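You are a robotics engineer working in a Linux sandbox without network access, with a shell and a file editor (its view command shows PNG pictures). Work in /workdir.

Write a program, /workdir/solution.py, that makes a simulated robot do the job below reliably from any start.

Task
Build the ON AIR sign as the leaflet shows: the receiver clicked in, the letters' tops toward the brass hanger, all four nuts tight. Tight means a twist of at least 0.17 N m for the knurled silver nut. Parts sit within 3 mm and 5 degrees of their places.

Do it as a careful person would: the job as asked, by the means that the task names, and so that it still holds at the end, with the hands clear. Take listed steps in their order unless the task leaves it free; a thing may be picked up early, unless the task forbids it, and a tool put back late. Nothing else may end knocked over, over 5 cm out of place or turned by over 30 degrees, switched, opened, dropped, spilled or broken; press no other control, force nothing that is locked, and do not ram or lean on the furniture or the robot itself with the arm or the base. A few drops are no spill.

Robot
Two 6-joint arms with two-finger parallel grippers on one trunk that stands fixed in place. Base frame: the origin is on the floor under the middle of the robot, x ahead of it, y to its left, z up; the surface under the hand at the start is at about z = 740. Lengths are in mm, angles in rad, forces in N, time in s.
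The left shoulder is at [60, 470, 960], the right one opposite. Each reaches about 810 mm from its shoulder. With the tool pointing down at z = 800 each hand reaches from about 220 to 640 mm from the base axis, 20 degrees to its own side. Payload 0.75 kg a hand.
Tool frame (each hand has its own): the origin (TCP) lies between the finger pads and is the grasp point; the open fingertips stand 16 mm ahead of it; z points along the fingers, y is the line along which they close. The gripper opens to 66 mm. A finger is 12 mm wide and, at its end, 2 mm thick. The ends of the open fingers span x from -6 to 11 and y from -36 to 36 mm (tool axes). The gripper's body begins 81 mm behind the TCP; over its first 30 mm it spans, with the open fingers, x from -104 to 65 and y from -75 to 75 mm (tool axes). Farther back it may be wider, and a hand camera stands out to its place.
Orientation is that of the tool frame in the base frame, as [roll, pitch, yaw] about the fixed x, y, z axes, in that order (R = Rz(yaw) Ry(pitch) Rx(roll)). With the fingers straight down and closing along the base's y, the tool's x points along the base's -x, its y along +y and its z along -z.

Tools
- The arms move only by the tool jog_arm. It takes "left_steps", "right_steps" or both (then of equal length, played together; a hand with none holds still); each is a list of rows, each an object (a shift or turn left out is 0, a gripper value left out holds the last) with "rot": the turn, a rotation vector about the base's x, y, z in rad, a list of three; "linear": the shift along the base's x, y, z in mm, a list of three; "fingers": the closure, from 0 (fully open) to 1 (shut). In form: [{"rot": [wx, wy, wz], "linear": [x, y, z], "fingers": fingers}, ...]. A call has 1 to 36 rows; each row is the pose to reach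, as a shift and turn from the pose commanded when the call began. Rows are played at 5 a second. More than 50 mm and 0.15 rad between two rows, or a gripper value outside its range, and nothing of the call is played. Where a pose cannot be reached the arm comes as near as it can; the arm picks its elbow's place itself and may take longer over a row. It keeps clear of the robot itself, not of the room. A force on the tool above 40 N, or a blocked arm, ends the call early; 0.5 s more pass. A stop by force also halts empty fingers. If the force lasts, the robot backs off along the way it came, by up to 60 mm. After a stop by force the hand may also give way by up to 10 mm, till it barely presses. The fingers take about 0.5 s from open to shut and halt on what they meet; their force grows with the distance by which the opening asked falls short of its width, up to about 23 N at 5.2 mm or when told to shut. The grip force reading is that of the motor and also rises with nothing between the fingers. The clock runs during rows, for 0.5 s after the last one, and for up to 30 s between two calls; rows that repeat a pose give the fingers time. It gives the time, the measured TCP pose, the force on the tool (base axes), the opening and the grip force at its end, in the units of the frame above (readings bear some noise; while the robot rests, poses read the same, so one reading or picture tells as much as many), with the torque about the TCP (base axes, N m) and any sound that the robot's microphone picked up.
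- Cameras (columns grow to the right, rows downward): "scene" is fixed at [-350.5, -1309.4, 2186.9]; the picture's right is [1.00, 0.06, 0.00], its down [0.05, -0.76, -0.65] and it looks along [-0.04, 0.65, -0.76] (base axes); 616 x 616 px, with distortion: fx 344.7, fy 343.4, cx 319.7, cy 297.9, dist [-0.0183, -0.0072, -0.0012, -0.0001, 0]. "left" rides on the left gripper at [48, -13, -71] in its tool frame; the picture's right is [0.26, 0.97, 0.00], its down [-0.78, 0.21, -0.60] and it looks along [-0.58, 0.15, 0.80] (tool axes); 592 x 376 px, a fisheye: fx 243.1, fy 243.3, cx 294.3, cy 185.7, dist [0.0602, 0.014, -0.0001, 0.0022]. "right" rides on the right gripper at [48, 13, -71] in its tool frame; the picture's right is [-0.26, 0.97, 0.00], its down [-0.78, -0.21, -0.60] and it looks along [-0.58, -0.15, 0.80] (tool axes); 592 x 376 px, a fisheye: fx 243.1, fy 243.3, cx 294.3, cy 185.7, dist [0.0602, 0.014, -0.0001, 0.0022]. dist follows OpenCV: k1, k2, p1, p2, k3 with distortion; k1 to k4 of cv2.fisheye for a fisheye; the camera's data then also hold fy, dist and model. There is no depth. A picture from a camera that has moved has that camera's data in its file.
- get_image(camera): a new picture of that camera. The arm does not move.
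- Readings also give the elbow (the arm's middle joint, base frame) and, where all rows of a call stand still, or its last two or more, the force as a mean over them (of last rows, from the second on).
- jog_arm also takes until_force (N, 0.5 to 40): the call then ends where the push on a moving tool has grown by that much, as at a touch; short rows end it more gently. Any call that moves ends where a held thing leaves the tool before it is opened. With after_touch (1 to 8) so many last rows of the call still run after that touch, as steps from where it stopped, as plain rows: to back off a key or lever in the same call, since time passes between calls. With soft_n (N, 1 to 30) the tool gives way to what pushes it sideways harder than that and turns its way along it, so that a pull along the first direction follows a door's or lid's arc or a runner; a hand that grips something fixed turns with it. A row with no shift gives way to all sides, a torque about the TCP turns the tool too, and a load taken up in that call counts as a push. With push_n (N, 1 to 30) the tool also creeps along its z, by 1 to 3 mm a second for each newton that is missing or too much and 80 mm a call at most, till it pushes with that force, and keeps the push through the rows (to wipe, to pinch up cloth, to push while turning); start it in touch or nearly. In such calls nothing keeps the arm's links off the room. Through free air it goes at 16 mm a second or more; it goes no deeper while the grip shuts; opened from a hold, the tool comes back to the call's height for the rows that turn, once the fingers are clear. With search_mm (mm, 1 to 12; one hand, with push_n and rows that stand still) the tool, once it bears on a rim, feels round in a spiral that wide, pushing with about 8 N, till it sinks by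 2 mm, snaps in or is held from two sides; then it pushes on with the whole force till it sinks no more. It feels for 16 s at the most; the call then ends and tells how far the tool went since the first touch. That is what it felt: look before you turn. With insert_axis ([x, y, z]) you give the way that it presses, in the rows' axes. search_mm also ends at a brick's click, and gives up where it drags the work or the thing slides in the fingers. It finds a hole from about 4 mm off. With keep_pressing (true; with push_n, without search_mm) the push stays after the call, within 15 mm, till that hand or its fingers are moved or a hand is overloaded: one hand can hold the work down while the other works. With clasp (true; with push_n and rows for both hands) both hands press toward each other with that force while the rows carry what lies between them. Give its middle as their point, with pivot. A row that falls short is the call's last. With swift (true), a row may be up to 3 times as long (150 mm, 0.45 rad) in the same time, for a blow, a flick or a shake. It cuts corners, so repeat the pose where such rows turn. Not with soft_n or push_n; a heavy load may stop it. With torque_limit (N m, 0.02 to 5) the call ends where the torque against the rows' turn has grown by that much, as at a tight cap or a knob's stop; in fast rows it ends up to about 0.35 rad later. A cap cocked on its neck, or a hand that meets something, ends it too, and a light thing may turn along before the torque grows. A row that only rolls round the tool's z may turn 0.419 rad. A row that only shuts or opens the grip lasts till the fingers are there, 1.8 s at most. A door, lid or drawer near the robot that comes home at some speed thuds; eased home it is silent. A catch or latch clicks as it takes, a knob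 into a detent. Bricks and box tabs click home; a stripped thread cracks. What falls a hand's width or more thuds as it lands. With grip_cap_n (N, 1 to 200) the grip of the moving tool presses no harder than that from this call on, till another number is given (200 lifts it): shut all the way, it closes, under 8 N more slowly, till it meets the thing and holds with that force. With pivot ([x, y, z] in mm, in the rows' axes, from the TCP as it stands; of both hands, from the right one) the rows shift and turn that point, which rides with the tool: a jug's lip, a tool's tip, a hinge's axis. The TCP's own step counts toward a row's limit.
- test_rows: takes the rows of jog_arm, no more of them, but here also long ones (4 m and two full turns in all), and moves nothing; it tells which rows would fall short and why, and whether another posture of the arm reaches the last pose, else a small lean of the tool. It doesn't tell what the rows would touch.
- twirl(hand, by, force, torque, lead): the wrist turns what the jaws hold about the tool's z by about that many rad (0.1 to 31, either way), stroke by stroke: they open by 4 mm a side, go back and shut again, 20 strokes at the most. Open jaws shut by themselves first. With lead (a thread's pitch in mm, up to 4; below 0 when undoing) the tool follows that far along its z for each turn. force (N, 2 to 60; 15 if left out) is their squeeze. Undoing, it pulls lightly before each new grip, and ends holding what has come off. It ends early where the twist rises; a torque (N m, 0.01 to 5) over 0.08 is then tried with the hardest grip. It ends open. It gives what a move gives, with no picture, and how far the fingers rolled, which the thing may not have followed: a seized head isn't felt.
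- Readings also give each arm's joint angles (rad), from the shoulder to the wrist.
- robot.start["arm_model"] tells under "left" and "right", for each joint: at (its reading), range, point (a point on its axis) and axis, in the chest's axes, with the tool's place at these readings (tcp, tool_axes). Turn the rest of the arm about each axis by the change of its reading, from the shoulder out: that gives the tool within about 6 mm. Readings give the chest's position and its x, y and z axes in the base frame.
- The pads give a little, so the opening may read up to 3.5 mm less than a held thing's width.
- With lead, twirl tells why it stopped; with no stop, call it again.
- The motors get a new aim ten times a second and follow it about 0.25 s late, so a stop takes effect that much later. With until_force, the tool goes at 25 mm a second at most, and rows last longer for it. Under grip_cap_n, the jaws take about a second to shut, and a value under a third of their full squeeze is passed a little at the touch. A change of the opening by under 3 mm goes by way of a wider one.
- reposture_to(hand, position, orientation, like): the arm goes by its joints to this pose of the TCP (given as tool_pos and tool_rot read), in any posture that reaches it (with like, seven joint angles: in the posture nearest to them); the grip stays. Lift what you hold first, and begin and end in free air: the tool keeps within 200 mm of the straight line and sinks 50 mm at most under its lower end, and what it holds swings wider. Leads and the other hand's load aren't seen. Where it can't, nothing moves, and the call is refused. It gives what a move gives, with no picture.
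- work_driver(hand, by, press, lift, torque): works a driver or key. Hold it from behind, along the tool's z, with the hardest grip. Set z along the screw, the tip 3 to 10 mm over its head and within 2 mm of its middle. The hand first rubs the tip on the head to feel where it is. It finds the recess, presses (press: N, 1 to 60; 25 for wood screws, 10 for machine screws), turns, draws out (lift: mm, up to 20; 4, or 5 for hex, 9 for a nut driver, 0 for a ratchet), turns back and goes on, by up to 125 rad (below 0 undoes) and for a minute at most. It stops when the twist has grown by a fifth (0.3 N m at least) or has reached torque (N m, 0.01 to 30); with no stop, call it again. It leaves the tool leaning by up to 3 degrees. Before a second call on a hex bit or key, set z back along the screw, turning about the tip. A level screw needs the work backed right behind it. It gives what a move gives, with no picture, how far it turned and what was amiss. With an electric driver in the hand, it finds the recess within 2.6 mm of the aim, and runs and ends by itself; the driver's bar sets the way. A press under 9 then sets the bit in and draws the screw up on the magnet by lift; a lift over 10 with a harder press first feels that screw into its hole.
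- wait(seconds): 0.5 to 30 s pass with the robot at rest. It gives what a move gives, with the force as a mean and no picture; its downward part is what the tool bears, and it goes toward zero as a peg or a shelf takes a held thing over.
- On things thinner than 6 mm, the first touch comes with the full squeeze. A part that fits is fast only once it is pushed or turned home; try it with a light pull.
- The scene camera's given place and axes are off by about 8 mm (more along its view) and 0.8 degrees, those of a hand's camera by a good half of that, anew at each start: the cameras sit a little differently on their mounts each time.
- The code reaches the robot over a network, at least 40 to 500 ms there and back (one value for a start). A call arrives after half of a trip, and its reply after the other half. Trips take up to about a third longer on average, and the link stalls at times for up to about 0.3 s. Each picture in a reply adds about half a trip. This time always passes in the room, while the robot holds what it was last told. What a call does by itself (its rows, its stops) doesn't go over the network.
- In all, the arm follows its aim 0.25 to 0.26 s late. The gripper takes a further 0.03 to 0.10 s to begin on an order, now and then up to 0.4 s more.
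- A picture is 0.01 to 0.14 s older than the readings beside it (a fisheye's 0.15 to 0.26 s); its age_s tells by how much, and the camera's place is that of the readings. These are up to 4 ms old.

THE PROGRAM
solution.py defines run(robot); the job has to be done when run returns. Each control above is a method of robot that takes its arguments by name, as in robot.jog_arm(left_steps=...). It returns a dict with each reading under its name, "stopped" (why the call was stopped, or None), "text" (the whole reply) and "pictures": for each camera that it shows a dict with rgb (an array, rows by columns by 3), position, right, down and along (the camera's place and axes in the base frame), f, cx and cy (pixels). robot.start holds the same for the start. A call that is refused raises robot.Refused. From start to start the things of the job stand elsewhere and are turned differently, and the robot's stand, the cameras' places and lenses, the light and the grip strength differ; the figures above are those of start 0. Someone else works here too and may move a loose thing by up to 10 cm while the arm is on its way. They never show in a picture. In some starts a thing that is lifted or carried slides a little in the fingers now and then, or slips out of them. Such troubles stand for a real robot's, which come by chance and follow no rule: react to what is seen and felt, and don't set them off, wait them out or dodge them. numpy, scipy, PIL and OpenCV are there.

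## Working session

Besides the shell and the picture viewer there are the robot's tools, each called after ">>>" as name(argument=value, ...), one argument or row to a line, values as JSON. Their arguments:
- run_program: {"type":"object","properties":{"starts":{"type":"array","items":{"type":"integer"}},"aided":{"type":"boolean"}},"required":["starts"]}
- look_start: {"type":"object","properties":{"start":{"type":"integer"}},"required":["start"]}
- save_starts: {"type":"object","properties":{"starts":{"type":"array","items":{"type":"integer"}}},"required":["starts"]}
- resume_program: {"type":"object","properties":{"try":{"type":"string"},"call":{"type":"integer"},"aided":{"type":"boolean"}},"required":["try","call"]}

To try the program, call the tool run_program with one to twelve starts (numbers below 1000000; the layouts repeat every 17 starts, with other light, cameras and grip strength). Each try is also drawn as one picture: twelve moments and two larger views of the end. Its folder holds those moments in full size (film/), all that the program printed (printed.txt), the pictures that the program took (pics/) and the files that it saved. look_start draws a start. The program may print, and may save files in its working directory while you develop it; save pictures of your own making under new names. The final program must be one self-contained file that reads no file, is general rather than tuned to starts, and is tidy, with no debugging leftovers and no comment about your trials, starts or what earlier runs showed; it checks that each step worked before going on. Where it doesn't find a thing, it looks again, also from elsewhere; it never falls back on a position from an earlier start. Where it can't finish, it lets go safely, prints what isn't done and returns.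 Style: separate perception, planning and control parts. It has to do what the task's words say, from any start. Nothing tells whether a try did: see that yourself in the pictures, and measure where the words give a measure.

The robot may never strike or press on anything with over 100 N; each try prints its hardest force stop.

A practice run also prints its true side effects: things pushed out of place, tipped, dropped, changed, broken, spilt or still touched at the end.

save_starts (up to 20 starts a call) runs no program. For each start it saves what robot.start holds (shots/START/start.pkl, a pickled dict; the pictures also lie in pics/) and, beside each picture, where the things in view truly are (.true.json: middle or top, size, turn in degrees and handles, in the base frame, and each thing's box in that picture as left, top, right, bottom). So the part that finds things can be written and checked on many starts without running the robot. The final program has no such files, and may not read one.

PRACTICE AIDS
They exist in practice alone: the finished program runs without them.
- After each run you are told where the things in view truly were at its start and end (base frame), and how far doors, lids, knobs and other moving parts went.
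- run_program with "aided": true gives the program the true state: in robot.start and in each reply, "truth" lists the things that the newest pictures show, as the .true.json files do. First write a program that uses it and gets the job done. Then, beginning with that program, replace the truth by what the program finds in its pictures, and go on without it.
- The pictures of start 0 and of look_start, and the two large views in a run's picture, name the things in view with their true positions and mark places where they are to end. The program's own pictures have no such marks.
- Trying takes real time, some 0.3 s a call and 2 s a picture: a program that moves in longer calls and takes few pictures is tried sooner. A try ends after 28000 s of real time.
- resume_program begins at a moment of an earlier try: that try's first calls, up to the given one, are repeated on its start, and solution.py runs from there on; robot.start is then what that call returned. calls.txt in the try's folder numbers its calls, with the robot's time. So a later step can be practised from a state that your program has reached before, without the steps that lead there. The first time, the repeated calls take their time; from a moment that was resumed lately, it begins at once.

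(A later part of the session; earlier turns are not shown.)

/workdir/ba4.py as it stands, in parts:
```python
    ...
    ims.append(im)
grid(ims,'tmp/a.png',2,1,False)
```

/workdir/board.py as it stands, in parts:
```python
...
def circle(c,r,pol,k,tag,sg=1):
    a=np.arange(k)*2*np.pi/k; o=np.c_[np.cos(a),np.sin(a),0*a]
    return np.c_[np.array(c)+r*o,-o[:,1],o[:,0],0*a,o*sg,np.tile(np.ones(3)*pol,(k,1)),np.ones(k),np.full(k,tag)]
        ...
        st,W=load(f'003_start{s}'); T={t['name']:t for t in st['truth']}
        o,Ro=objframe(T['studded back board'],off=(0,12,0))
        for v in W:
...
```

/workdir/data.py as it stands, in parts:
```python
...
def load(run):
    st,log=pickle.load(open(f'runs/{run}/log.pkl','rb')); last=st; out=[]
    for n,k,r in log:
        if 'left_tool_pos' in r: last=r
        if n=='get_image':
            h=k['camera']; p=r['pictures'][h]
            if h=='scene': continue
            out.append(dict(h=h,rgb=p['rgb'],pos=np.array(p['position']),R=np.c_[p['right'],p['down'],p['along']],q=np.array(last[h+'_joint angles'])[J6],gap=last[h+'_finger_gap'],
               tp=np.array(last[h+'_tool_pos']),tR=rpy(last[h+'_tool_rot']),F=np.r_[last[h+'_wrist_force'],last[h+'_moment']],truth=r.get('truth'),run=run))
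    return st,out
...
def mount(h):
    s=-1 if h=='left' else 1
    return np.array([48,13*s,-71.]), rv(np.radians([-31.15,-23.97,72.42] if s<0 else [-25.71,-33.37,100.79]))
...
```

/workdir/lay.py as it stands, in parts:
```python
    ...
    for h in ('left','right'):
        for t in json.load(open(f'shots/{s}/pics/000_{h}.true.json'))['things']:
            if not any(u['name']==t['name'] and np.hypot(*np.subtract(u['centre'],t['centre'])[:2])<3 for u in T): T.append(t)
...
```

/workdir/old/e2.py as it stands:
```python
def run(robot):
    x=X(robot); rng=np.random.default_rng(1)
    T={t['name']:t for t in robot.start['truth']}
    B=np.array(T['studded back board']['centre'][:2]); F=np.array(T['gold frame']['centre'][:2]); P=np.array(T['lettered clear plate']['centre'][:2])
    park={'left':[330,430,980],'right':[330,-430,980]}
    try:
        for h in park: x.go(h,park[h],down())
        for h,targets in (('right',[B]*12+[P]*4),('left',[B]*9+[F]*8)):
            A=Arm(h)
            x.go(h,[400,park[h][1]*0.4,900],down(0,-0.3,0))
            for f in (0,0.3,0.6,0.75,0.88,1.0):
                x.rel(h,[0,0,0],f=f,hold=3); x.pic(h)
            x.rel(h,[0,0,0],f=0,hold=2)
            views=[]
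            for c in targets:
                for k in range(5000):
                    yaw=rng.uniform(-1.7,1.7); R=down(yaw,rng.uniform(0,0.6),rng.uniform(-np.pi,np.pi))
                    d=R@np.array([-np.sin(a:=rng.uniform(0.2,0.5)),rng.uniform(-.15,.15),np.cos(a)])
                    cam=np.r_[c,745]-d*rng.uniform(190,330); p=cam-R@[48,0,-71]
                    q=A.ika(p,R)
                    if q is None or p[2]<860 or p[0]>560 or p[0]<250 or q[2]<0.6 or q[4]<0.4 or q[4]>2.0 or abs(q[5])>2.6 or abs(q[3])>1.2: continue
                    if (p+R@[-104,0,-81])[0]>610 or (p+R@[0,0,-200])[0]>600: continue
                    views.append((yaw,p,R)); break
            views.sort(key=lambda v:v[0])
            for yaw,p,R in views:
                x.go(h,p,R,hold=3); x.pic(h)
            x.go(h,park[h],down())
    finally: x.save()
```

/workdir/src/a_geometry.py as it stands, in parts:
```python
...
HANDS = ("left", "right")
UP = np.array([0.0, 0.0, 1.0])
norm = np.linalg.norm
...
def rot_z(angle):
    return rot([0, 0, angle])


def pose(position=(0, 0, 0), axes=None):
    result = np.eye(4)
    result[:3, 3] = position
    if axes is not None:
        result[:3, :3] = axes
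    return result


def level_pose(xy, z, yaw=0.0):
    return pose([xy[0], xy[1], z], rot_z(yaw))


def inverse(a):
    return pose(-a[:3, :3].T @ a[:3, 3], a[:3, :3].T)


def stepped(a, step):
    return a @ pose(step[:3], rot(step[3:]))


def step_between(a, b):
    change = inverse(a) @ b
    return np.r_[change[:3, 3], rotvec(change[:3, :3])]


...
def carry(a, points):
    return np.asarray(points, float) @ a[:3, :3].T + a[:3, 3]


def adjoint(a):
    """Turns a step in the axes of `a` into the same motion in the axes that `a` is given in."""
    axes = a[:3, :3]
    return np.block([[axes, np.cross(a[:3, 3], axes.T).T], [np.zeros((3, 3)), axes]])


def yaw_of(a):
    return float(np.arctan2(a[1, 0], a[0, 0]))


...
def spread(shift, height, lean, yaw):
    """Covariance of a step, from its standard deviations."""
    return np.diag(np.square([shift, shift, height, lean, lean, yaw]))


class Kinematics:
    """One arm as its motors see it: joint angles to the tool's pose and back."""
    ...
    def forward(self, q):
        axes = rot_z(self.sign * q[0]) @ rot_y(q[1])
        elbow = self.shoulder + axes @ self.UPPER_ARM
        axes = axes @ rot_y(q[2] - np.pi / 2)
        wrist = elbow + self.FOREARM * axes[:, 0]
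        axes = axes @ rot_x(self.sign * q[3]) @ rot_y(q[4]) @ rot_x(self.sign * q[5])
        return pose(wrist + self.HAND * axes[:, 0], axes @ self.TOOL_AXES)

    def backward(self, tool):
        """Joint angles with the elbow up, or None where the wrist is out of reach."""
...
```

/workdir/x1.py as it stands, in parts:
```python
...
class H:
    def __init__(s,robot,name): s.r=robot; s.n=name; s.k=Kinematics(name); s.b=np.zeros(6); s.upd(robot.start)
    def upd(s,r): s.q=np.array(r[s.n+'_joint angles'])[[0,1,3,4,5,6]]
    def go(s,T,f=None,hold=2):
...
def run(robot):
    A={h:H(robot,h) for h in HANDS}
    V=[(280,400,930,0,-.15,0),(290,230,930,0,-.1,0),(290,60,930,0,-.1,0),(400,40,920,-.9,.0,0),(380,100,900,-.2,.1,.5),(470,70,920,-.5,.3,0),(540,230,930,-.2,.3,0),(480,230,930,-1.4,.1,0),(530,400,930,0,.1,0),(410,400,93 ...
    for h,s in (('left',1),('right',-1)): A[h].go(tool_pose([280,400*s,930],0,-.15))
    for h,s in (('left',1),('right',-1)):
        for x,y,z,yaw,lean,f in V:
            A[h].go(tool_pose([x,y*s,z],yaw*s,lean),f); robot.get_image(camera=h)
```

```bash
cd /workdir; cat > src/b_kit.py <<'E'
# =====================================================================================
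# The kit. A thing's own frame has its origin in the middle of its top face; the board's
# +y points to the hanger, the plate's +y to the tops of the letters.
# =====================================================================================

TABLE, TABLE_EDGE = 740.0, 200.0
PANEL = (100.0, 75.0)
WINDOW = (72.0, 47.0)
SHEET = 5.0
STUDS = np.array([[84.0, 59.0], [-84.0, 59.0], [-84.0, -59.0], [84.0, -59.0]])
STUD_RADIUS, STUD_HEIGHT = 3.0, 55.0
SOCKET_AT, SOCKET_OUTER, SOCKET_INNER, SOCKET_HEIGHT = (0.0, -18.0), (25.6, 15.6), (22.8, 12.8), 6.0
RECEIVER = (22.0, 12.0)
HEIGHT = {"board": 12.0, "receiver": 17.0, "long": 25.0, "short": 14.0, "nut": 14.0, "frame": SHEET, "plate": SHEET}
RADIUS = {"long": 9.0, "short": 9.0, "nut": 12.5, "receiver": 25.0}
BORE = 3.5
ROUND = ("long", "short", "nut")
NAMES = {"board": "back board", "receiver": "receiver", "long": "long silver spacer", "frame": "gold frame",
         "short": "short black spacer", "plate": "lettered plate", "nut": "knurled nut"}
# The height of each part's top face over the board's, once it is in its place.
SEAT = {"receiver": 17.0, "long": 25.0, "frame": 30.0, "short": 44.0, "plate": 49.0, "nut": 63.0}

LETTER_RADIUS, LETTER_AXIS, LETTER_FOOT = 2.8, 10.0, 3.0
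LETTER_STROKES = [(-42.9, 22.9, -42.9, 42.0), (-10.9, 22.9, -10.9, 42.0), (-35.3, 50.0, -17.3, 50.0),
                  (11.0, 4.9, 11.0, 53.0), (43.1, 4.9, 43.1, 53.0), (18.6, 48.9, 35.6, 8.8),
                  (-59.6, -51.8, -44.2, -7.4), (-22.1, -52.4, -37.3, -8.1), (-48.3, -38.8, -31.3, -38.8),
                  (0.0, -52.1, 0.0, -5.1), (24.0, -52.1, 24.0, -5.1), (28.8, -7.9, 41.8, -7.9),
                  (28.8, -30.0, 41.8, -29.6), (40.3, -36.6, 53.1, -51.9)]
LETTER_BOWS = [(-26.9, 24.7, 16.6, 200, 340), (42.0, -18.9, 10.7, -80, 80)]

# The fingers in tool axes, as (x, distance outward from half the opening, z).
FINGERTIP = 16.35
FINGER_HULLS = [
    [(-1.1, 0, 16.3), (9, 0, 16.3), (-0.5, 2, 16.3), (9, 2, 16.3), (-26.5, 7.3, -54), (20, 5.8, -40),
     (20, 27, -40), (-20, 27, -50), (20, 7.6, -58), (-24, 7.8, -59)],
    [(19, 5.8, -38), (19, 27, -38), (25, 6.5, -45), (25, 28, -45), (28.5, 7, -53), (28.5, 29, -53),
     (26, 8, -61), (26, 30, -61), (10, 7, -55), (10, 28, -55)],
    [(-26, 7.3, -55), (23, 7.5, -58), (23, 31, -58), (-26, 30, -55), (-20, 8, -70), (23, 8, -72),
     (23, 32, -72), (-20, 30, -70)]]
OPEN = 66.0


def letter_spine(pitch=2.5):
    """Points along the middle of the letters, and the direction of the stroke at each."""
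    points, along = [], []
    for stroke in LETTER_STROKES:
        a, b = np.array(stroke[:2]), np.array(stroke[2:])
        count = int(norm(b - a) / pitch)
        points.append(a + (np.arange(count)[:, None] + 0.5) / count * (b - a))
        along.append(np.tile((b - a) / norm(b - a), (count, 1)))
    for x, y, radius, first, last in LETTER_BOWS:
        angle = np.radians(np.linspace(first, last, int(35 / pitch)))
        points.append(np.c_[x + radius * np.cos(angle), y + radius * np.sin(angle)])
        along.append(np.c_[-np.sin(angle), np.cos(angle)])
    return np.vstack(points), np.vstack(along)


E
cat > src/c_edges.py <<'E'
# =====================================================================================
# Perception: pictures and outlines
# =====================================================================================

class Lens:
    """The fisheye of a hand camera."""

    def __init__(self, picture):
        self.focal = np.array([picture["f"], picture["fy"]], float)
        self.centre = np.array([picture["cx"], picture["cy"]], float)
        self.k = np.array(picture["dist"], float)
        self.size = picture["rgb"].shape[:2]

    def project(self, points):
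        off = np.hypot(points[..., 0], points[..., 1]) + 1e-9
        angle = np.arctan2(off, points[..., 2])
        a2, k = angle * angle, self.k
        scale = angle * (1 + a2 * (k[0] + a2 * (k[1] + a2 * (k[2] + a2 * k[3])))) / off
        return points[..., :2] * scale[..., None] * self.focal + self.centre

    def blind(self, mount, gap):
        """The pixels that show no scene: the picture's rim and the fingers."""
        fingers = np.zeros(self.size, np.uint8)
        share = np.linspace(0, 1, 7)[:, None, None, None]
        for side, hull in itertools.product((-1, 1), FINGER_HULLS):
            corners = np.array(hull, float)
            corners[:, 1] = side * (corners[:, 1] + gap / 2)
            corners = carry(inverse(mount), corners)
            lines = np.round(self.project(corners[:, None] * share + corners[None] * (1 - share))).astype(np.int32)
            for k, j, i in itertools.combinations(range(len(hull)), 3):
                cv2.fillPoly(fingers, [np.vstack([lines[:, i, j], lines[:, k, i], lines[:, j, k]])], 1)
        return np.maximum(self.rim(), cv2.dilate(fingers, cv2.getStructuringElement(cv2.MORPH_ELLIPSE, (7, 7))))

    def rim(self):
        rows, columns = np.indices(self.size)
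        rim = (np.hypot(columns - self.centre[0], rows - self.centre[1]) > 293).astype(np.uint8)
        rim[:4] = rim[-4:] = rim[:, :4] = rim[:, -4:] = 1
        return rim


def sample(image, pixels):
    grid = pixels.reshape(-1, pixels.shape[-2], 2).astype(np.float32)
    values = cv2.remap(image, grid[..., 0], grid[..., 1], cv2.INTER_LINEAR, borderMode=cv2.BORDER_REPLICATE)
    return values.reshape(pixels.shape[:-1] + image.shape[2:])


@dataclass(eq=False)
class View:
    """A hand camera's picture, with the arm's state when it was taken."""
    hand: str
    q: np.ndarray
    gap: float
    lens: Lens
    image: np.ndarray
    blind: np.ndarray = None

    def shows(self, pixels):
        return sample(self.blind, pixels) == 0


# An outline has one row for each point on an edge: its place, the edge's direction, the
# direction out of the thing, and the way the colour changes going out (0: any way).
ANY, BRIGHTER, DARKER = np.zeros(3), np.full(3, 1 / 3), np.full(3, -1 / 3)
TO_WOOD, FROM_RED = np.array([0.5, 0.35, 0.15]), np.array([-0.55, 0.45, 0.3])


def edge_rows(points, along, outward, colour):
    return np.hstack([np.broadcast_to(part, points.shape) for part in (points, along, outward, colour)])


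def edge_line(a, b, outward, colour, count):
    a, b = np.array(a, float), np.array(b, float)
    return edge_rows(a + (np.arange(count)[:, None] + 0.5) / count * (b - a), (b - a) / norm(b - a), outward, colour)


def edge_rectangle(half, z, colour, pitch, corner, centre=(0, 0), hollow=False):
    sides = []
    for axis, sign in itertools.product((0, 1), (-1, 1)):
        out, run = sign * np.eye(3)[axis], (half[1 - axis] - corner) * np.eye(3)[1 - axis]
        middle = np.r_[centre, z] + out * half[axis]
        sides.append(edge_line(middle - run, middle + run, -out if hollow else out, colour, int(2 * norm(run) / pitch)))
    return np.vstack(sides)


def edge_circle(centre, radius, colour, count, hollow=False):
    angle = np.arange(count) * 2 * np.pi / count
    out = np.c_[np.cos(angle), np.sin(angle), 0 * angle]
    return edge_rows(centre + radius * out, np.cross(UP, out), -out if hollow else out, colour)


def edge_flanks(centre, radius, low, high, eye, colour, count):
    """The two sides of an upright cylinder."""
    towards = eye[:2] - centre
    far = max(norm(towards), 1e-6)
    if far < 4 * radius:
        return np.zeros((0, 12))
    towards, cosine = towards / far, radius / far
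    across = np.sqrt(1 - cosine**2) * np.array([-towards[1], towards[0]])
    outs = [cosine * towards + sign * across for sign in (-1, 1)]
    return np.vstack([edge_line(np.r_[centre + radius * out, low], np.r_[centre + radius * out, high],
                                np.r_[out, 0], colour, count) for out in outs])


def facing(edges, eye):
    sight = eye - edges[:, :3]
    return (sight * edges[:, 6:9]).sum(1) / norm(sight, axis=1)


def silhouette(top, depth, eye, least=0.03):
    """Of a slab: its top edges on the far side, its bottom edges on the near side."""
    face = facing(top, eye)
    bottom = top[face > least].copy()
    bottom[:, 2] -= depth
    bottom[:, 8] = -1
    return np.vstack([top[face <= 0.03], bottom])


def frame_covers(points, eye, frame):
    """Which of the points a frame with this pose hides from the eye."""
    points, eye = carry(inverse(frame), points), carry(inverse(frame), eye)
    covered = np.zeros(len(points), bool)
    for z in (0, -SHEET):
        at = np.abs(eye + (points - eye) * ((z - eye[2]) / (points[:, 2] - eye[2]))[:, None])[:, :2]
        covered |= np.all(at < np.add(PANEL, 2), axis=1) & np.any(at > np.subtract(WINDOW, 2), axis=1)
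    return covered & (points[:, 2] < -SHEET)


def finger_outline(eye, gap):
    edges = []
    for side in (-1, 1):
        def at(x, out, z):
            return np.array([x, side * (gap / 2 + out), z])
        inner_face_seen = gap / 2 - side * eye[1]
        if inner_face_seen > 8:
            edges.append(edge_line(at(-2.54, 0.45, 11.1), at(-25.19, 6.86, -50), [-1, -0.3 * side, 0], BRIGHTER, 30))
        if inner_face_seen > 12:
            edges.append(edge_line(at(0.4, 0.04, FINGERTIP), at(6.5, 0.04, FINGERTIP), UP, BRIGHTER, 8))
        edges.append(edge_line(at(9.69, 3.96, 11.4), at(16.12, 18.41, -21), [0.3, side, 0.3], BRIGHTER, 24))
    return np.vstack(edges)


def stud_outline(eye, stud, low=0.0):
    tip = edge_circle(np.r_[stud, STUD_HEIGHT], 2.2, ANY, 12)
    flanks = edge_flanks(stud, STUD_RADIUS, low + 4, STUD_HEIGHT - 3, eye, ANY, max(0, int((48 - low) / 4)))
    return np.vstack([tip[facing(tip, eye) < -0.2], flanks])


def board_outline(eye, receiver_in=False):
    edges = [silhouette(edge_rectangle(PANEL, 0, TO_WOOD, 5, 9), 11.5, eye),
             silhouette(edge_rectangle(SOCKET_OUTER, SOCKET_HEIGHT, DARKER, 3, 2, SOCKET_AT), SOCKET_HEIGHT, eye)]
    if receiver_in:
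        edges[1] = edges[1][facing(edges[1], eye) > -0.1]
        top = edge_rectangle(RECEIVER, SEAT["receiver"], DARKER, 3, 2, SOCKET_AT)
        edges.append(top[facing(top, eye) < -0.35])
    else:
        inner = edge_rectangle(SOCKET_INNER, SOCKET_HEIGHT, DARKER, 3, 4, SOCKET_AT, hollow=True)
        edges.append(silhouette(inner, SOCKET_HEIGHT, eye))
    return np.vstack(edges)


def frame_outline(eye):
    rims = [edge_rectangle(PANEL, 0, ANY, 5, 9), edge_rectangle((71.8, 46.7), 0, ANY, 5, 3, hollow=True)]
    return np.vstack([silhouette(rim, SHEET, eye, 0.3) for rim in rims])


def bare_frame_outline(eye):
    holes = [edge_circle(np.r_[stud, 0], BORE, DARKER, 12, hollow=True) for stud in STUDS]
    return np.vstack([frame_outline(eye)] + holes)


SPINE, SPINE_ALONG = letter_spine()


def plate_outline(eye):
    """The letters, which are walls with a rounded top."""
    edges = []
    for sign in (-1, 1):
        out = sign * np.c_[SPINE_ALONG[:, 1], -SPINE_ALONG[:, 0]]
        aside, above = ((eye[:2] - SPINE) * out).sum(1), eye[2] - LETTER_AXIS
        angle = np.arctan2(above, aside) - np.arccos(np.minimum(1, LETTER_RADIUS / np.hypot(aside, above)))
        near = aside > LETTER_RADIUS
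        points = np.c_[SPINE + out * LETTER_RADIUS * np.where(near, 1, np.cos(angle))[:, None],
                       np.where(near, LETTER_FOOT, LETTER_AXIS + LETTER_RADIUS * np.sin(angle))]
        edges.append(edge_rows(points, np.c_[SPINE_ALONG, 0 * angle],
                               np.c_[out * np.cos(angle)[:, None], np.sin(angle)], FROM_RED))
    return np.vstack(edges)


def receiver_outline(eye):
    return silhouette(edge_rectangle(RECEIVER, 0, ANY, 2, 2), HEIGHT["receiver"], eye, 0.15)


def round_outline(eye, kind):
    radius, origin = RADIUS[kind], np.zeros(3)
    rim = edge_circle(origin, radius, BRIGHTER if kind == "short" else ANY, 36)
    if kind == "short":
        edges = [silhouette(rim, HEIGHT[kind], eye), edge_flanks(origin[:2], radius, -12, -2, eye, BRIGHTER, 5)]
    else:
        edges = [rim]
    if kind != "nut":
        edges.append(edge_circle(origin, BORE, DARKER, 14, hollow=True))
    return np.vstack(edges)


OUTLINES = {"board": board_outline, "frame": bare_frame_outline, "plate": plate_outline, "receiver": receiver_outline,
            **{kind: functools.partial(round_outline, kind=kind) for kind in ROUND}}


# =====================================================================================
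# Perception: fitting outlines to pictures
# =====================================================================================

@dataclass
class Fit:
    """A thing's pose, how firmly the picture fixes it, and how much of its outline agrees."""
    pose: np.ndarray
    firmness: np.ndarray
    agreeing: int
    shown: int

    @property
    def share(self):
        return self.agreeing / max(self.shown, 1)


def projected(view, seen, edges):
    """Pixels, outward normals and tangents of the edges of a thing with the pose `seen` in the camera."""
    points = carry(seen, edges[:, :3])
    pixels = view.lens.project(points)
    along = view.lens.project(points + 0.1 * edges[:, 3:6] @ seen[:3, :3].T) - pixels
    along /= norm(along, axis=1, keepdims=True) + 1e-12
    out = view.lens.project(points + 0.1 * edges[:, 6:9] @ seen[:3, :3].T) - pixels
    normal = np.c_[along[:, 1], -along[:, 0]]
    return pixels, normal * np.where((normal * out).sum(1) < 0, -1, 1)[:, None], along


def contrast(change, colour):
    return np.where(np.any(colour != 0, axis=-1), (change * colour).sum(-1), norm(change, axis=-1) / 1.732)


def find_edges(view, seen, edges, reach):
    """Looks across each edge for the nearest strong change of colour."""
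    pixels, normal, along = projected(view, seen, edges)
    shown = view.shows(pixels)
    if not shown.any():
        return None
    edges, pixels, normal, along = edges[shown], pixels[shown], normal[shown], along[shown]
    offsets = np.arange(-reach - 1, reach + 1.01, 0.5)
    strip = pixels[:, None] + offsets[:, None] * normal[:, None]
    colours = sum(sample(view.image, strip + k * along[:, None]) for k in (-1, 0, 1)) / 3
    score, offsets = contrast(colours[:, 2:] - colours[:, :-2], edges[:, None, 9:]), offsets[1:-1]
    peak = (score[:, 1:-1] >= score[:, :-2]) & (score[:, 1:-1] > score[:, 2:]) & view.shows(strip[:, 2:-2])
    merit = peak * np.sqrt(np.maximum(score[:, 1:-1], 0)) * np.exp(-0.5 * (offsets[1:-1] / reach) ** 2)
    best, rows = merit.argmax(1) + 1, np.arange(len(edges))
    before, top, after = score[rows, best - 1], score[rows, best], score[rows, best + 1]
    offset = offsets[best] + 0.25 * (before - after) / np.minimum(before - 2 * top + after, -1e-6)
    weight = np.where((merit.max(1) > 0) & (top > 2.5), np.minimum(top / 12, 1), 0)
    return edges[:, :3], pixels + np.clip(offset, -reach, reach)[:, None] * normal, normal, weight


def fit_outline(shots, guess, doubt, reaches):
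    """Fits one pose to the shots, each (view, camera pose, outline). `doubt` is the guess's covariance."""
    thing, prior = guess, np.linalg.inv(doubt)
    firmness, agreeing, shown = np.zeros((6, 6)), 0, 0
    for reach in reaches:
        found = [(view, inverse(camera), find_edges(view, inverse(camera) @ thing,
                                                    outline(carry(inverse(thing), camera[:3, 3])), reach))
                 for view, camera, outline in shots]
        for turn in range(4):
            tolerance = max(0.4, reach / (3 + 1.5 * turn))
            firmness, pull, agreeing, shown = np.zeros((6, 6)), np.zeros(6), 0, 0
            for view, to_camera, edges in found:
                if edges is None:
                    continue
                points, targets, normal, weight = edges
                pixels = view.lens.project(carry(to_camera @ thing, points + 0.01 * np.eye(4, 3, -1)[:, None]))
                miss = ((targets - pixels[0]) * normal).sum(1)
                slope = 100 * ((pixels[1:] - pixels[0]) * normal).sum(2).T
                slope = np.c_[slope, np.cross(points, slope)]
                trust = weight / (1 + (miss / tolerance) ** 2) ** 2 / tolerance**2
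                firmness += slope.T @ (trust[:, None] * slope)
                pull += slope.T @ (trust * miss)
                agreeing += int(((weight > 0) & (np.abs(miss) < 0.8)).sum())
                shown += len(miss)
            thing = stepped(thing, np.linalg.solve(firmness + prior, pull + prior @ step_between(thing, guess)))
    return Fit(thing, firmness, agreeing, shown)


def slide_outline(view, camera, outline, guess, span, turns=(0.0,)):
    """Slides and turns an outline in its own plane to where the picture's edges suit it best."""
    scale = norm(camera[:3, 3] - guess[:3, 3]) / view.lens.focal[0]
    pitch = max(1.2 * scale, span / 14)
    blur = max(1.0, 0.7 * pitch / scale)
    image = cv2.GaussianBlur(view.image, (0, 0), 0.6 * blur)
    ticks = np.arange(-np.ceil(span / pitch), np.ceil(span / pitch) + 1) * pitch
    shifts = np.array([(x, y, 0) for x in ticks for y in ticks if np.hypot(x, y) <= span + pitch])
    best = (-np.inf, guess)
    for turn in turns:
        thing = guess @ pose(axes=rot_z(turn))
        seen = inverse(camera) @ thing
        edges = outline(inverse(seen)[:3, 3])
        edges = edges[::len(edges) // 130 + 1]
        normal = projected(view, seen, edges)[1]
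        pixels = view.lens.project(carry(seen, edges[:, :3] + shifts[:, None]))
        change = sample(image, pixels + blur * normal) - sample(image, pixels - blur * normal)
        shown = view.shows(pixels)
        score = (np.tanh(contrast(change, edges[:, 9:]) / 30) * shown).sum(1) / (shown.sum(1) + 0.2 * len(edges))
        best = max(best, (score.max(), thing @ pose(shifts[score.argmax()])), key=lambda entry: entry[0])
    return best[1]


def fit_mount(views, nominal):
    """Where a camera sits on its gripper, from the outlines of the fingers in its pictures."""
    shots = [(View(v.hand, v.q, v.gap, v.lens, np.minimum(v.image, 110), v.lens.rim()), np.eye(4),
              functools.partial(finger_outline, gap=v.gap)) for v in views]
    about_camera = adjoint(nominal)
    doubt = about_camera @ spread(3, 3, 0.006, 0.006) @ about_camera.T
    starts = [np.zeros(3)] + [sign * 3 * np.eye(3)[axis] for axis in (0, 1) for sign in (-1, 1)]
    fits = [fit_outline(shots[:3], inverse(pose(start) @ nominal), doubt, (24, 14, 8, 4, 2)) for start in starts]
    rough = max(fits, key=lambda fit: fit.agreeing)
    fit = fit_outline(shots, rough.pose, doubt, (4, 2, 2))
    return inverse(fit.pose), fit.share


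E
cat > src/d_calib.py <<'E'
# =====================================================================================
# Perception: where the hands and the board truly are
# =====================================================================================

class Calibration:
    """A Kalman filter over each arm's errors (joint offsets, shoulder pose) and the board's place."""

    ARM = {"left": slice(0, 12), "right": slice(12, 24)}
    BOARD = slice(24, 27)
    ARM_DOUBT = np.array([0.015, 0.02, 0.02, 0.04, 0.04, 0.04, 2, 2, 4, 0.004, 0.004, 0.002])
    PICTURE_NOISE = spread(0.7, 0.7, 0.004, 0.004)

    def __init__(self):
        self.kinematics = {hand: Kinematics(hand) for hand in HANDS}
        self.mount = {}
        self.state = np.zeros(27)
        self.covariance = np.diag(np.r_[self.ARM_DOUBT, self.ARM_DOUBT, 1, 1, 1] ** 2)

    def _stand(self, hand, state):
        shoulder = pose(self.kinematics[hand].shoulder)
        return stepped(shoulder, state[self.ARM[hand]][6:]) @ inverse(shoulder)

    def tool(self, hand, q, state=None):
        state = self.state if state is None else state
        return self._stand(hand, state) @ self.kinematics[hand].forward(q + state[self.ARM[hand]][:6])

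    def joints(self, hand, tool):
        """The joint readings at which the tool truly has this pose, or None."""
        q = self.kinematics[hand].backward(inverse(self._stand(hand, self.state)) @ tool)
        return None if q is None else q - self.state[self.ARM[hand]][:6]

    def camera(self, view, state=None):
        return self.tool(view.hand, view.q, state) @ self.mount[view.hand]

    def board(self, state=None):
        x, y, yaw = (self.state if state is None else state)[self.BOARD]
        return level_pose((x, y), TABLE + HEIGHT["board"], yaw)

    def loosen_board(self, shift, yaw):
        self.covariance[self.BOARD, self.BOARD] += np.diag(np.square([shift, shift, yaw]))

    def set_board(self, board, shift, yaw):
        self.state[self.BOARD] = board[0, 3], board[1, 3], yaw_of(board)
        self.covariance[self.BOARD, :] = self.covariance[:, self.BOARD] = 0
        self.loosen_board(shift, yaw)

    def _linearised(self, view, state):
        """The board in the view's camera, how that changes with the state, and the arm's own scatter."""
        def seen(at):
            return inverse(self.camera(view, at)) @ self.board(at)
        here, slope = seen(state), np.zeros((6, 27))
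        for i in itertools.chain(range(27)[self.ARM[view.hand]], range(27)[self.BOARD]):
            slope[:, i] = step_between(here, seen(state + 1e-5 * np.eye(27)[i])) / 1e-5
        lever = adjoint(inverse(self.board(state)) @ self.tool(view.hand, view.q, state))
        return here, slope, lever @ self.PICTURE_NOISE @ lever.T

    def board_doubt(self, view):
        _, slope, noise = self._linearised(view, self.state)
        return slope @ self.covariance @ slope.T + noise

    def learn(self, view, fit):
        """Takes in a fit of the board that was made with the present state."""
        seen = inverse(self.camera(view)) @ fit.pose
        fit_noise = np.linalg.inv(fit.firmness / 6 + np.linalg.inv(spread(30, 30, 0.3, 0.3)))
        state = self.state
        for _ in range(2):
            here, slope, noise = self._linearised(view, state)
            miss = step_between(here, seen) + slope @ (state - self.state)
            total = np.linalg.inv(slope @ self.covariance @ slope.T + noise + fit_noise)
            gain = self.covariance @ slope.T @ total
            state = self.state + gain @ miss
        self.state, self.covariance = state, self.covariance - gain @ slope @ self.covariance
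        self.covariance = (self.covariance + self.covariance.T) / 2
        return float(miss @ total @ miss)


E
cat > dv.py <<'E'
import pickle,json,glob,sys,time
for f in sorted(glob.glob('/workdir/src/[a-z]_*.py')): exec(compile(open(f).read(),f,'exec'))
np.set_printoptions(precision=2,suppress=True,linewidth=220)
def trace(*a): pass
def grid(ims,out='tmp/a.png',cols=2,scale=1,rot=False):
    ims=[cv2.resize(np.ascontiguousarray(np.clip(i[::-1,::-1] if rot else i,0,255).astype(np.uint8)),None,fx=scale,fy=scale,interpolation=cv2.INTER_CUBIC) for i in ims]
    ims=[np.dstack([i]*3) if i.ndim==2 else i for i in ims]
    h=max(i.shape[0] for i in ims); w=max(i.shape[1] for i in ims)
    M=np.zeros(((len(ims)+cols-1)//cols*h,cols*w,3),np.uint8)
    for k,i in enumerate(ims):
        M[k//cols*h:k//cols*h+i.shape[0],k%cols*w:k%cols*w+i.shape[1]]=i
        cv2.putText(M,str(k),(k%cols*w+3,k//cols*h+14),0,0.5,(255,255,0),1)
    cv2.imwrite(out,M[:,:,::-1])
def mkview(h,r,p): return View(h,np.array(r[h+'_joint angles'])[[0,1,3,4,5,6]],r[h+'_finger_gap'],Lens(p),cv2.GaussianBlur(p['rgb'].astype(np.float32),(0,0),.7))
def nominal(st,h):
    p=st['pictures'][h]; return inverse(pose(st[h+'_tool_pos'],Rotation.from_euler('xyz',st[h+'_tool_rot']).as_matrix()))@pose(p['position'],np.c_[p['right'],p['down'],p['along']])
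def loadviews(run):
    st,log=pickle.load(open(f'runs/{run}/log.pkl','rb')); last=st; V=[]
    for i,(n,k,r) in enumerate(log):
        if 'left_tool_pos' in r: last=r
        if n=='get_image' and k['camera']!='scene': v=mkview(k['camera'],last,r['pictures'][k['camera']]); v.i=i; v.truth=r.get('truth'); V.append(v)
    return st,V
KIND={'studded back board':'board','gold frame':'frame','lettered clear plate':'plate','long silver spacer':'long','short black spacer':'short','white receiver':'receiver','knurled silver nut':'nut'}
def truth(s):
    s%=17; T=[]
    for h in ('scene','left','right'):
        for t in json.load(open(f'shots/{s}/pics/000_{h}.true.json'))['things']:
            if t['name'] in KIND and not any(u['name']==t['name'] and np.hypot(*np.subtract(u['centre'],t['centre'])[:2])<3 for u in T): T.append(t)
    T=[(KIND[t['name']],np.array(t['centre'],float),np.radians(t['yaw'])) for t in T]
    T+={2:[('long',np.array([560.,-166,752]),0)],12:[('short',np.array([429.,348,747]),0)],13:[('short',np.array([548.,-88,747]),0)]}.get(s,[])
    return [(k,c-(rot_z(y)@[0,12,0] if k=='board' else 0),y) for k,c,y in T]
def overlay(v,cam,items,scale=2,gamma=.8):
    im=cv2.resize((255*(v.image/255.)**gamma).astype(np.uint8),None,fx=scale,fy=scale,interpolation=cv2.INTER_CUBIC)
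    for outline,T in items:
        seen=inverse(cam)@T; E=outline(inverse(seen)[:3,3]); f=find_edges(v,seen,E,2)
        if f is None: continue
        uv=v.lens.project(carry(seen,f[0])); r=((f[1]-uv)*f[2]).sum(1)
        for u,w,e in zip(uv,f[3],r): cv2.circle(im,tuple(int(round(a)) for a in (u+.5)*scale-.5),1,(0,220,0) if w>0 and abs(e)<.8 else (255,0,255),-1)
    return im
E
cat > t1.py <<'E'
from dv import *
out={}
for run in sorted(glob.glob('runs/005_*')):
    run=run[5:]; s=int(run.split('start')[1]); st,V=loadviews(run); C=Calibration(); t0=time.time(); sh=[]
    for h in HANDS:
        W=[v for v in V if v.hand==h]; C.mount[h],share=fit_mount(W,nominal(st,h)); sh.append((round(share,2),(C.mount[h][:3,3]-nominal(st,h)[:3,3]).round(1),np.degrees(step_between(nominal(st,h),C.mount[h])[3:]).round(2)))
        m={}
        for v in W:
            g=round(v.gap)
            if g not in m: m[g]=v.lens.blind(C.mount[h],v.gap)
            v.blind=m[g]
    print(s,*sh,round(time.time()-t0,1)); out[s]=(C.mount,[(v.hand,v.q,v.gap,v.blind) for v in V])
pickle.dump(out,open('tmp/m5.pkl','wb'))
E
python t1.py
```

```text
0 (0.96, array([-2.5, -1.3,  6. ]), array([-0.24,  0.4 ,  0.02])) (0.96, array([ 2. , -0.3,  0.1]), array([0.16, 0.03, 0.05])) 0.5
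1 (0.97, array([-0.1,  0.3,  2.6]), array([0.2 , 0.4 , 0.01])) (0.92, array([2.5, 3.4, 1.3]), array([-0.22,  0.16,  0.19])) 0.5
11 (0.95, array([ 2.9, -0.8, -0.8]), array([-0.16,  0.9 ,  0.26])) (0.98, array([ 2.1, -0.3, -5.9]), array([-0.03, -0.29,  0.14])) 0.5
12 (0.96, array([ 3.6, -3.3, -1.5]), array([-0.67,  0.44,  0.18])) (0.94, array([ 1.2, -3.5,  0.3]), array([-0.14, -0.09,  0.13])) 0.4
13 (0.93, array([-5.6, -0.9,  4.1]), array([-0.53,  0.84,  0.51])) (0.94, array([ 3.5,  0.3, -1.5]), array([-0.05, -0.09,  0.21])) 0.4
15 (0.97, array([-2.8, -4.7,  0.1]), array([0.23, 0.16, 0.57])) (0.96, array([-3.7, -2.3,  3.9]), array([-0.46, -0.23,  0.15])) 0.5
2 (0.95, array([-1.7, -0.3,  2.5]), array([-0.63,  0.37,  0.2 ])) (0.83, array([ 2.9, -1.9,  0.7]), array([-0.12,  0.1 , -0.65])) 0.5
4 (0.98, array([ 1.9, -4. ,  4.7]), array([-0.46,  0.31, -0.12])) (0.97, array([-2.8, -3.6,  4.5]), array([-0.39, -0.07,  0.25])) 0.4
5 (0.92, array([ 4.1, -0.1,  1.6]), array([-0.09,  0.88, -0.41])) (0.95, array([-2.8, -1.7,  2.6]), array([-0.21,  0.06, -0.12])) 0.4
7 (0.98, array([ 6.4, -0.1,  4.6]), array([-0.33,  0.07,  0.17])) (0.95, array([3.1, 0.5, 0.6]), array([ 0.02, -0.15, -0.05])) 0.5
8 (0.96, array([ 5.3, -2.8,  2.7]), array([-0.07,  1.09,  0.17])) (0.96, array([ 6.8,  1.7, -3.6]), array([ 0.39, -0.22,  0.8 ])) 0.5
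9 (0.92, array([-5.5, -0.5,  6.3]), array([-0.36,  0.65, -0.24])) (0.98, array([-4.6, -3.5,  4.7]), array([ 0.01,  0.1 , -0.17])) 0.4
```

```bash
cd /workdir; cat > src/e_find.py <<'E'
# =====================================================================================
# Perception: finding things on the table
# =====================================================================================

class TopView:
    """A picture redrawn as seen from straight above, for things at one height."""

    LOW, HIGH = np.array([160.0, -640.0]), np.array([800.0, 640.0])

    def __init__(self, view, camera, z, pitch, low=LOW, high=HIGH):
        self.low, self.pitch = np.asarray(low, float), pitch
        xs, ys = (np.arange(low[i], high[i], pitch) for i in (0, 1))
        points = np.stack(np.broadcast_arrays(xs[None], ys[:, None], z), -1)
        pixels = view.lens.project(carry(inverse(camera), points))
        sight = camera[:3, 3] - points
        far = norm(sight, axis=2)
        self.colour = sample(view.image, pixels)
        self.steepness = sight[..., 2] / far
        self.detail = view.shows(pixels) * self.steepness * view.lens.focal[0] / far

    def place(self, column, row):
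        return self.low + self.pitch * np.array([column, row])


def table_colour(view, camera):
    top = TopView(view, camera, TABLE, 10.0, (230, -520), (620, 520))
    colours = top.colour[top.detail > 0.5 * top.detail.max()]
    warmth = colours[:, 0] / (colours[:, 2] + 5)
    wood = colours[warmth >= np.percentile(warmth, 40)]
    return np.median(wood, axis=0) + 1


def tints(colour, wood):
    """Against the table's colour: lightness, greyness (0 for wood, 1 for grey, below 0 for gold), redness."""
    red, green, blue = np.moveaxis((colour + 4) / (wood + 4), -1, 0)
    return (red + green) / 2, np.log(blue / red) / 0.45, np.log(red / green) / 0.6


E
cat > t2.py <<'E'
from dv import *
M5=pickle.load(open('tmp/m5.pkl','rb'))
def get(s):
    st,V=loadviews(f'005_start{s}'); C=Calibration(); C.mount=M5[s][0]
    for v,m in zip(V,M5[s][1]): v.blind=m[3]
    return C,V
if __name__=='__main__':
  ims=[]
  for s in (0,1,5,8,11,15):
    C,V=get(s); acc=0;W=0; ws=[]
    for v in V:
        cam=C.camera(v); wood=table_colour(v,cam); ws.append(wood); top=TopView(v,cam,752,2.5); l,g,r=tints(top.colour,wood); w=top.detail**3
        acc=acc+w[...,None]*np.dstack([l*128,128+g*90,128+r*90]); W=W+w
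    print(s,np.array(ws)[::4].round().tolist()); F=(acc/(W[...,None]+1e-9)).transpose(1,0,2)[::-1,::-1]; ims+=[F[...,0],F[...,1],F[...,2]]
  grid(ims,cols=3)
E
python t2.py
```

```text
0 [[236.0, 202.0, 145.0], [202.0, 172.0, 115.0], [215.0, 182.0, 120.0], [188.0, 160.0, 114.0], [171.0, 141.0, 97.0]]
1 [[201.0, 167.0, 122.0], [174.0, 143.0, 103.0], [178.0, 143.0, 97.0], [197.0, 161.0, 117.0], [163.0, 127.0, 91.0]]
5 [[254.0, 214.0, 165.0], [255.0, 218.0, 168.0], [255.0, 215.0, 156.0], [210.0, 177.0, 137.0], [206.0, 161.0, 122.0]]
8 [[177.0, 159.0, 123.0], [158.0, 141.0, 109.0], [177.0, 156.0, 105.0], [163.0, 148.0, 117.0], [175.0, 156.0, 122.0]]
11 [[180.0, 152.0, 116.0], [161.0, 136.0, 95.0], [154.0, 129.0, 91.0], [164.0, 133.0, 101.0], [171.0, 135.0, 99.0]]
15 [[214.0, 180.0, 133.0], [205.0, 172.0, 126.0], [205.0, 169.0, 113.0], [206.0, 165.0, 117.0], [179.0, 140.0, 97.0]]
```

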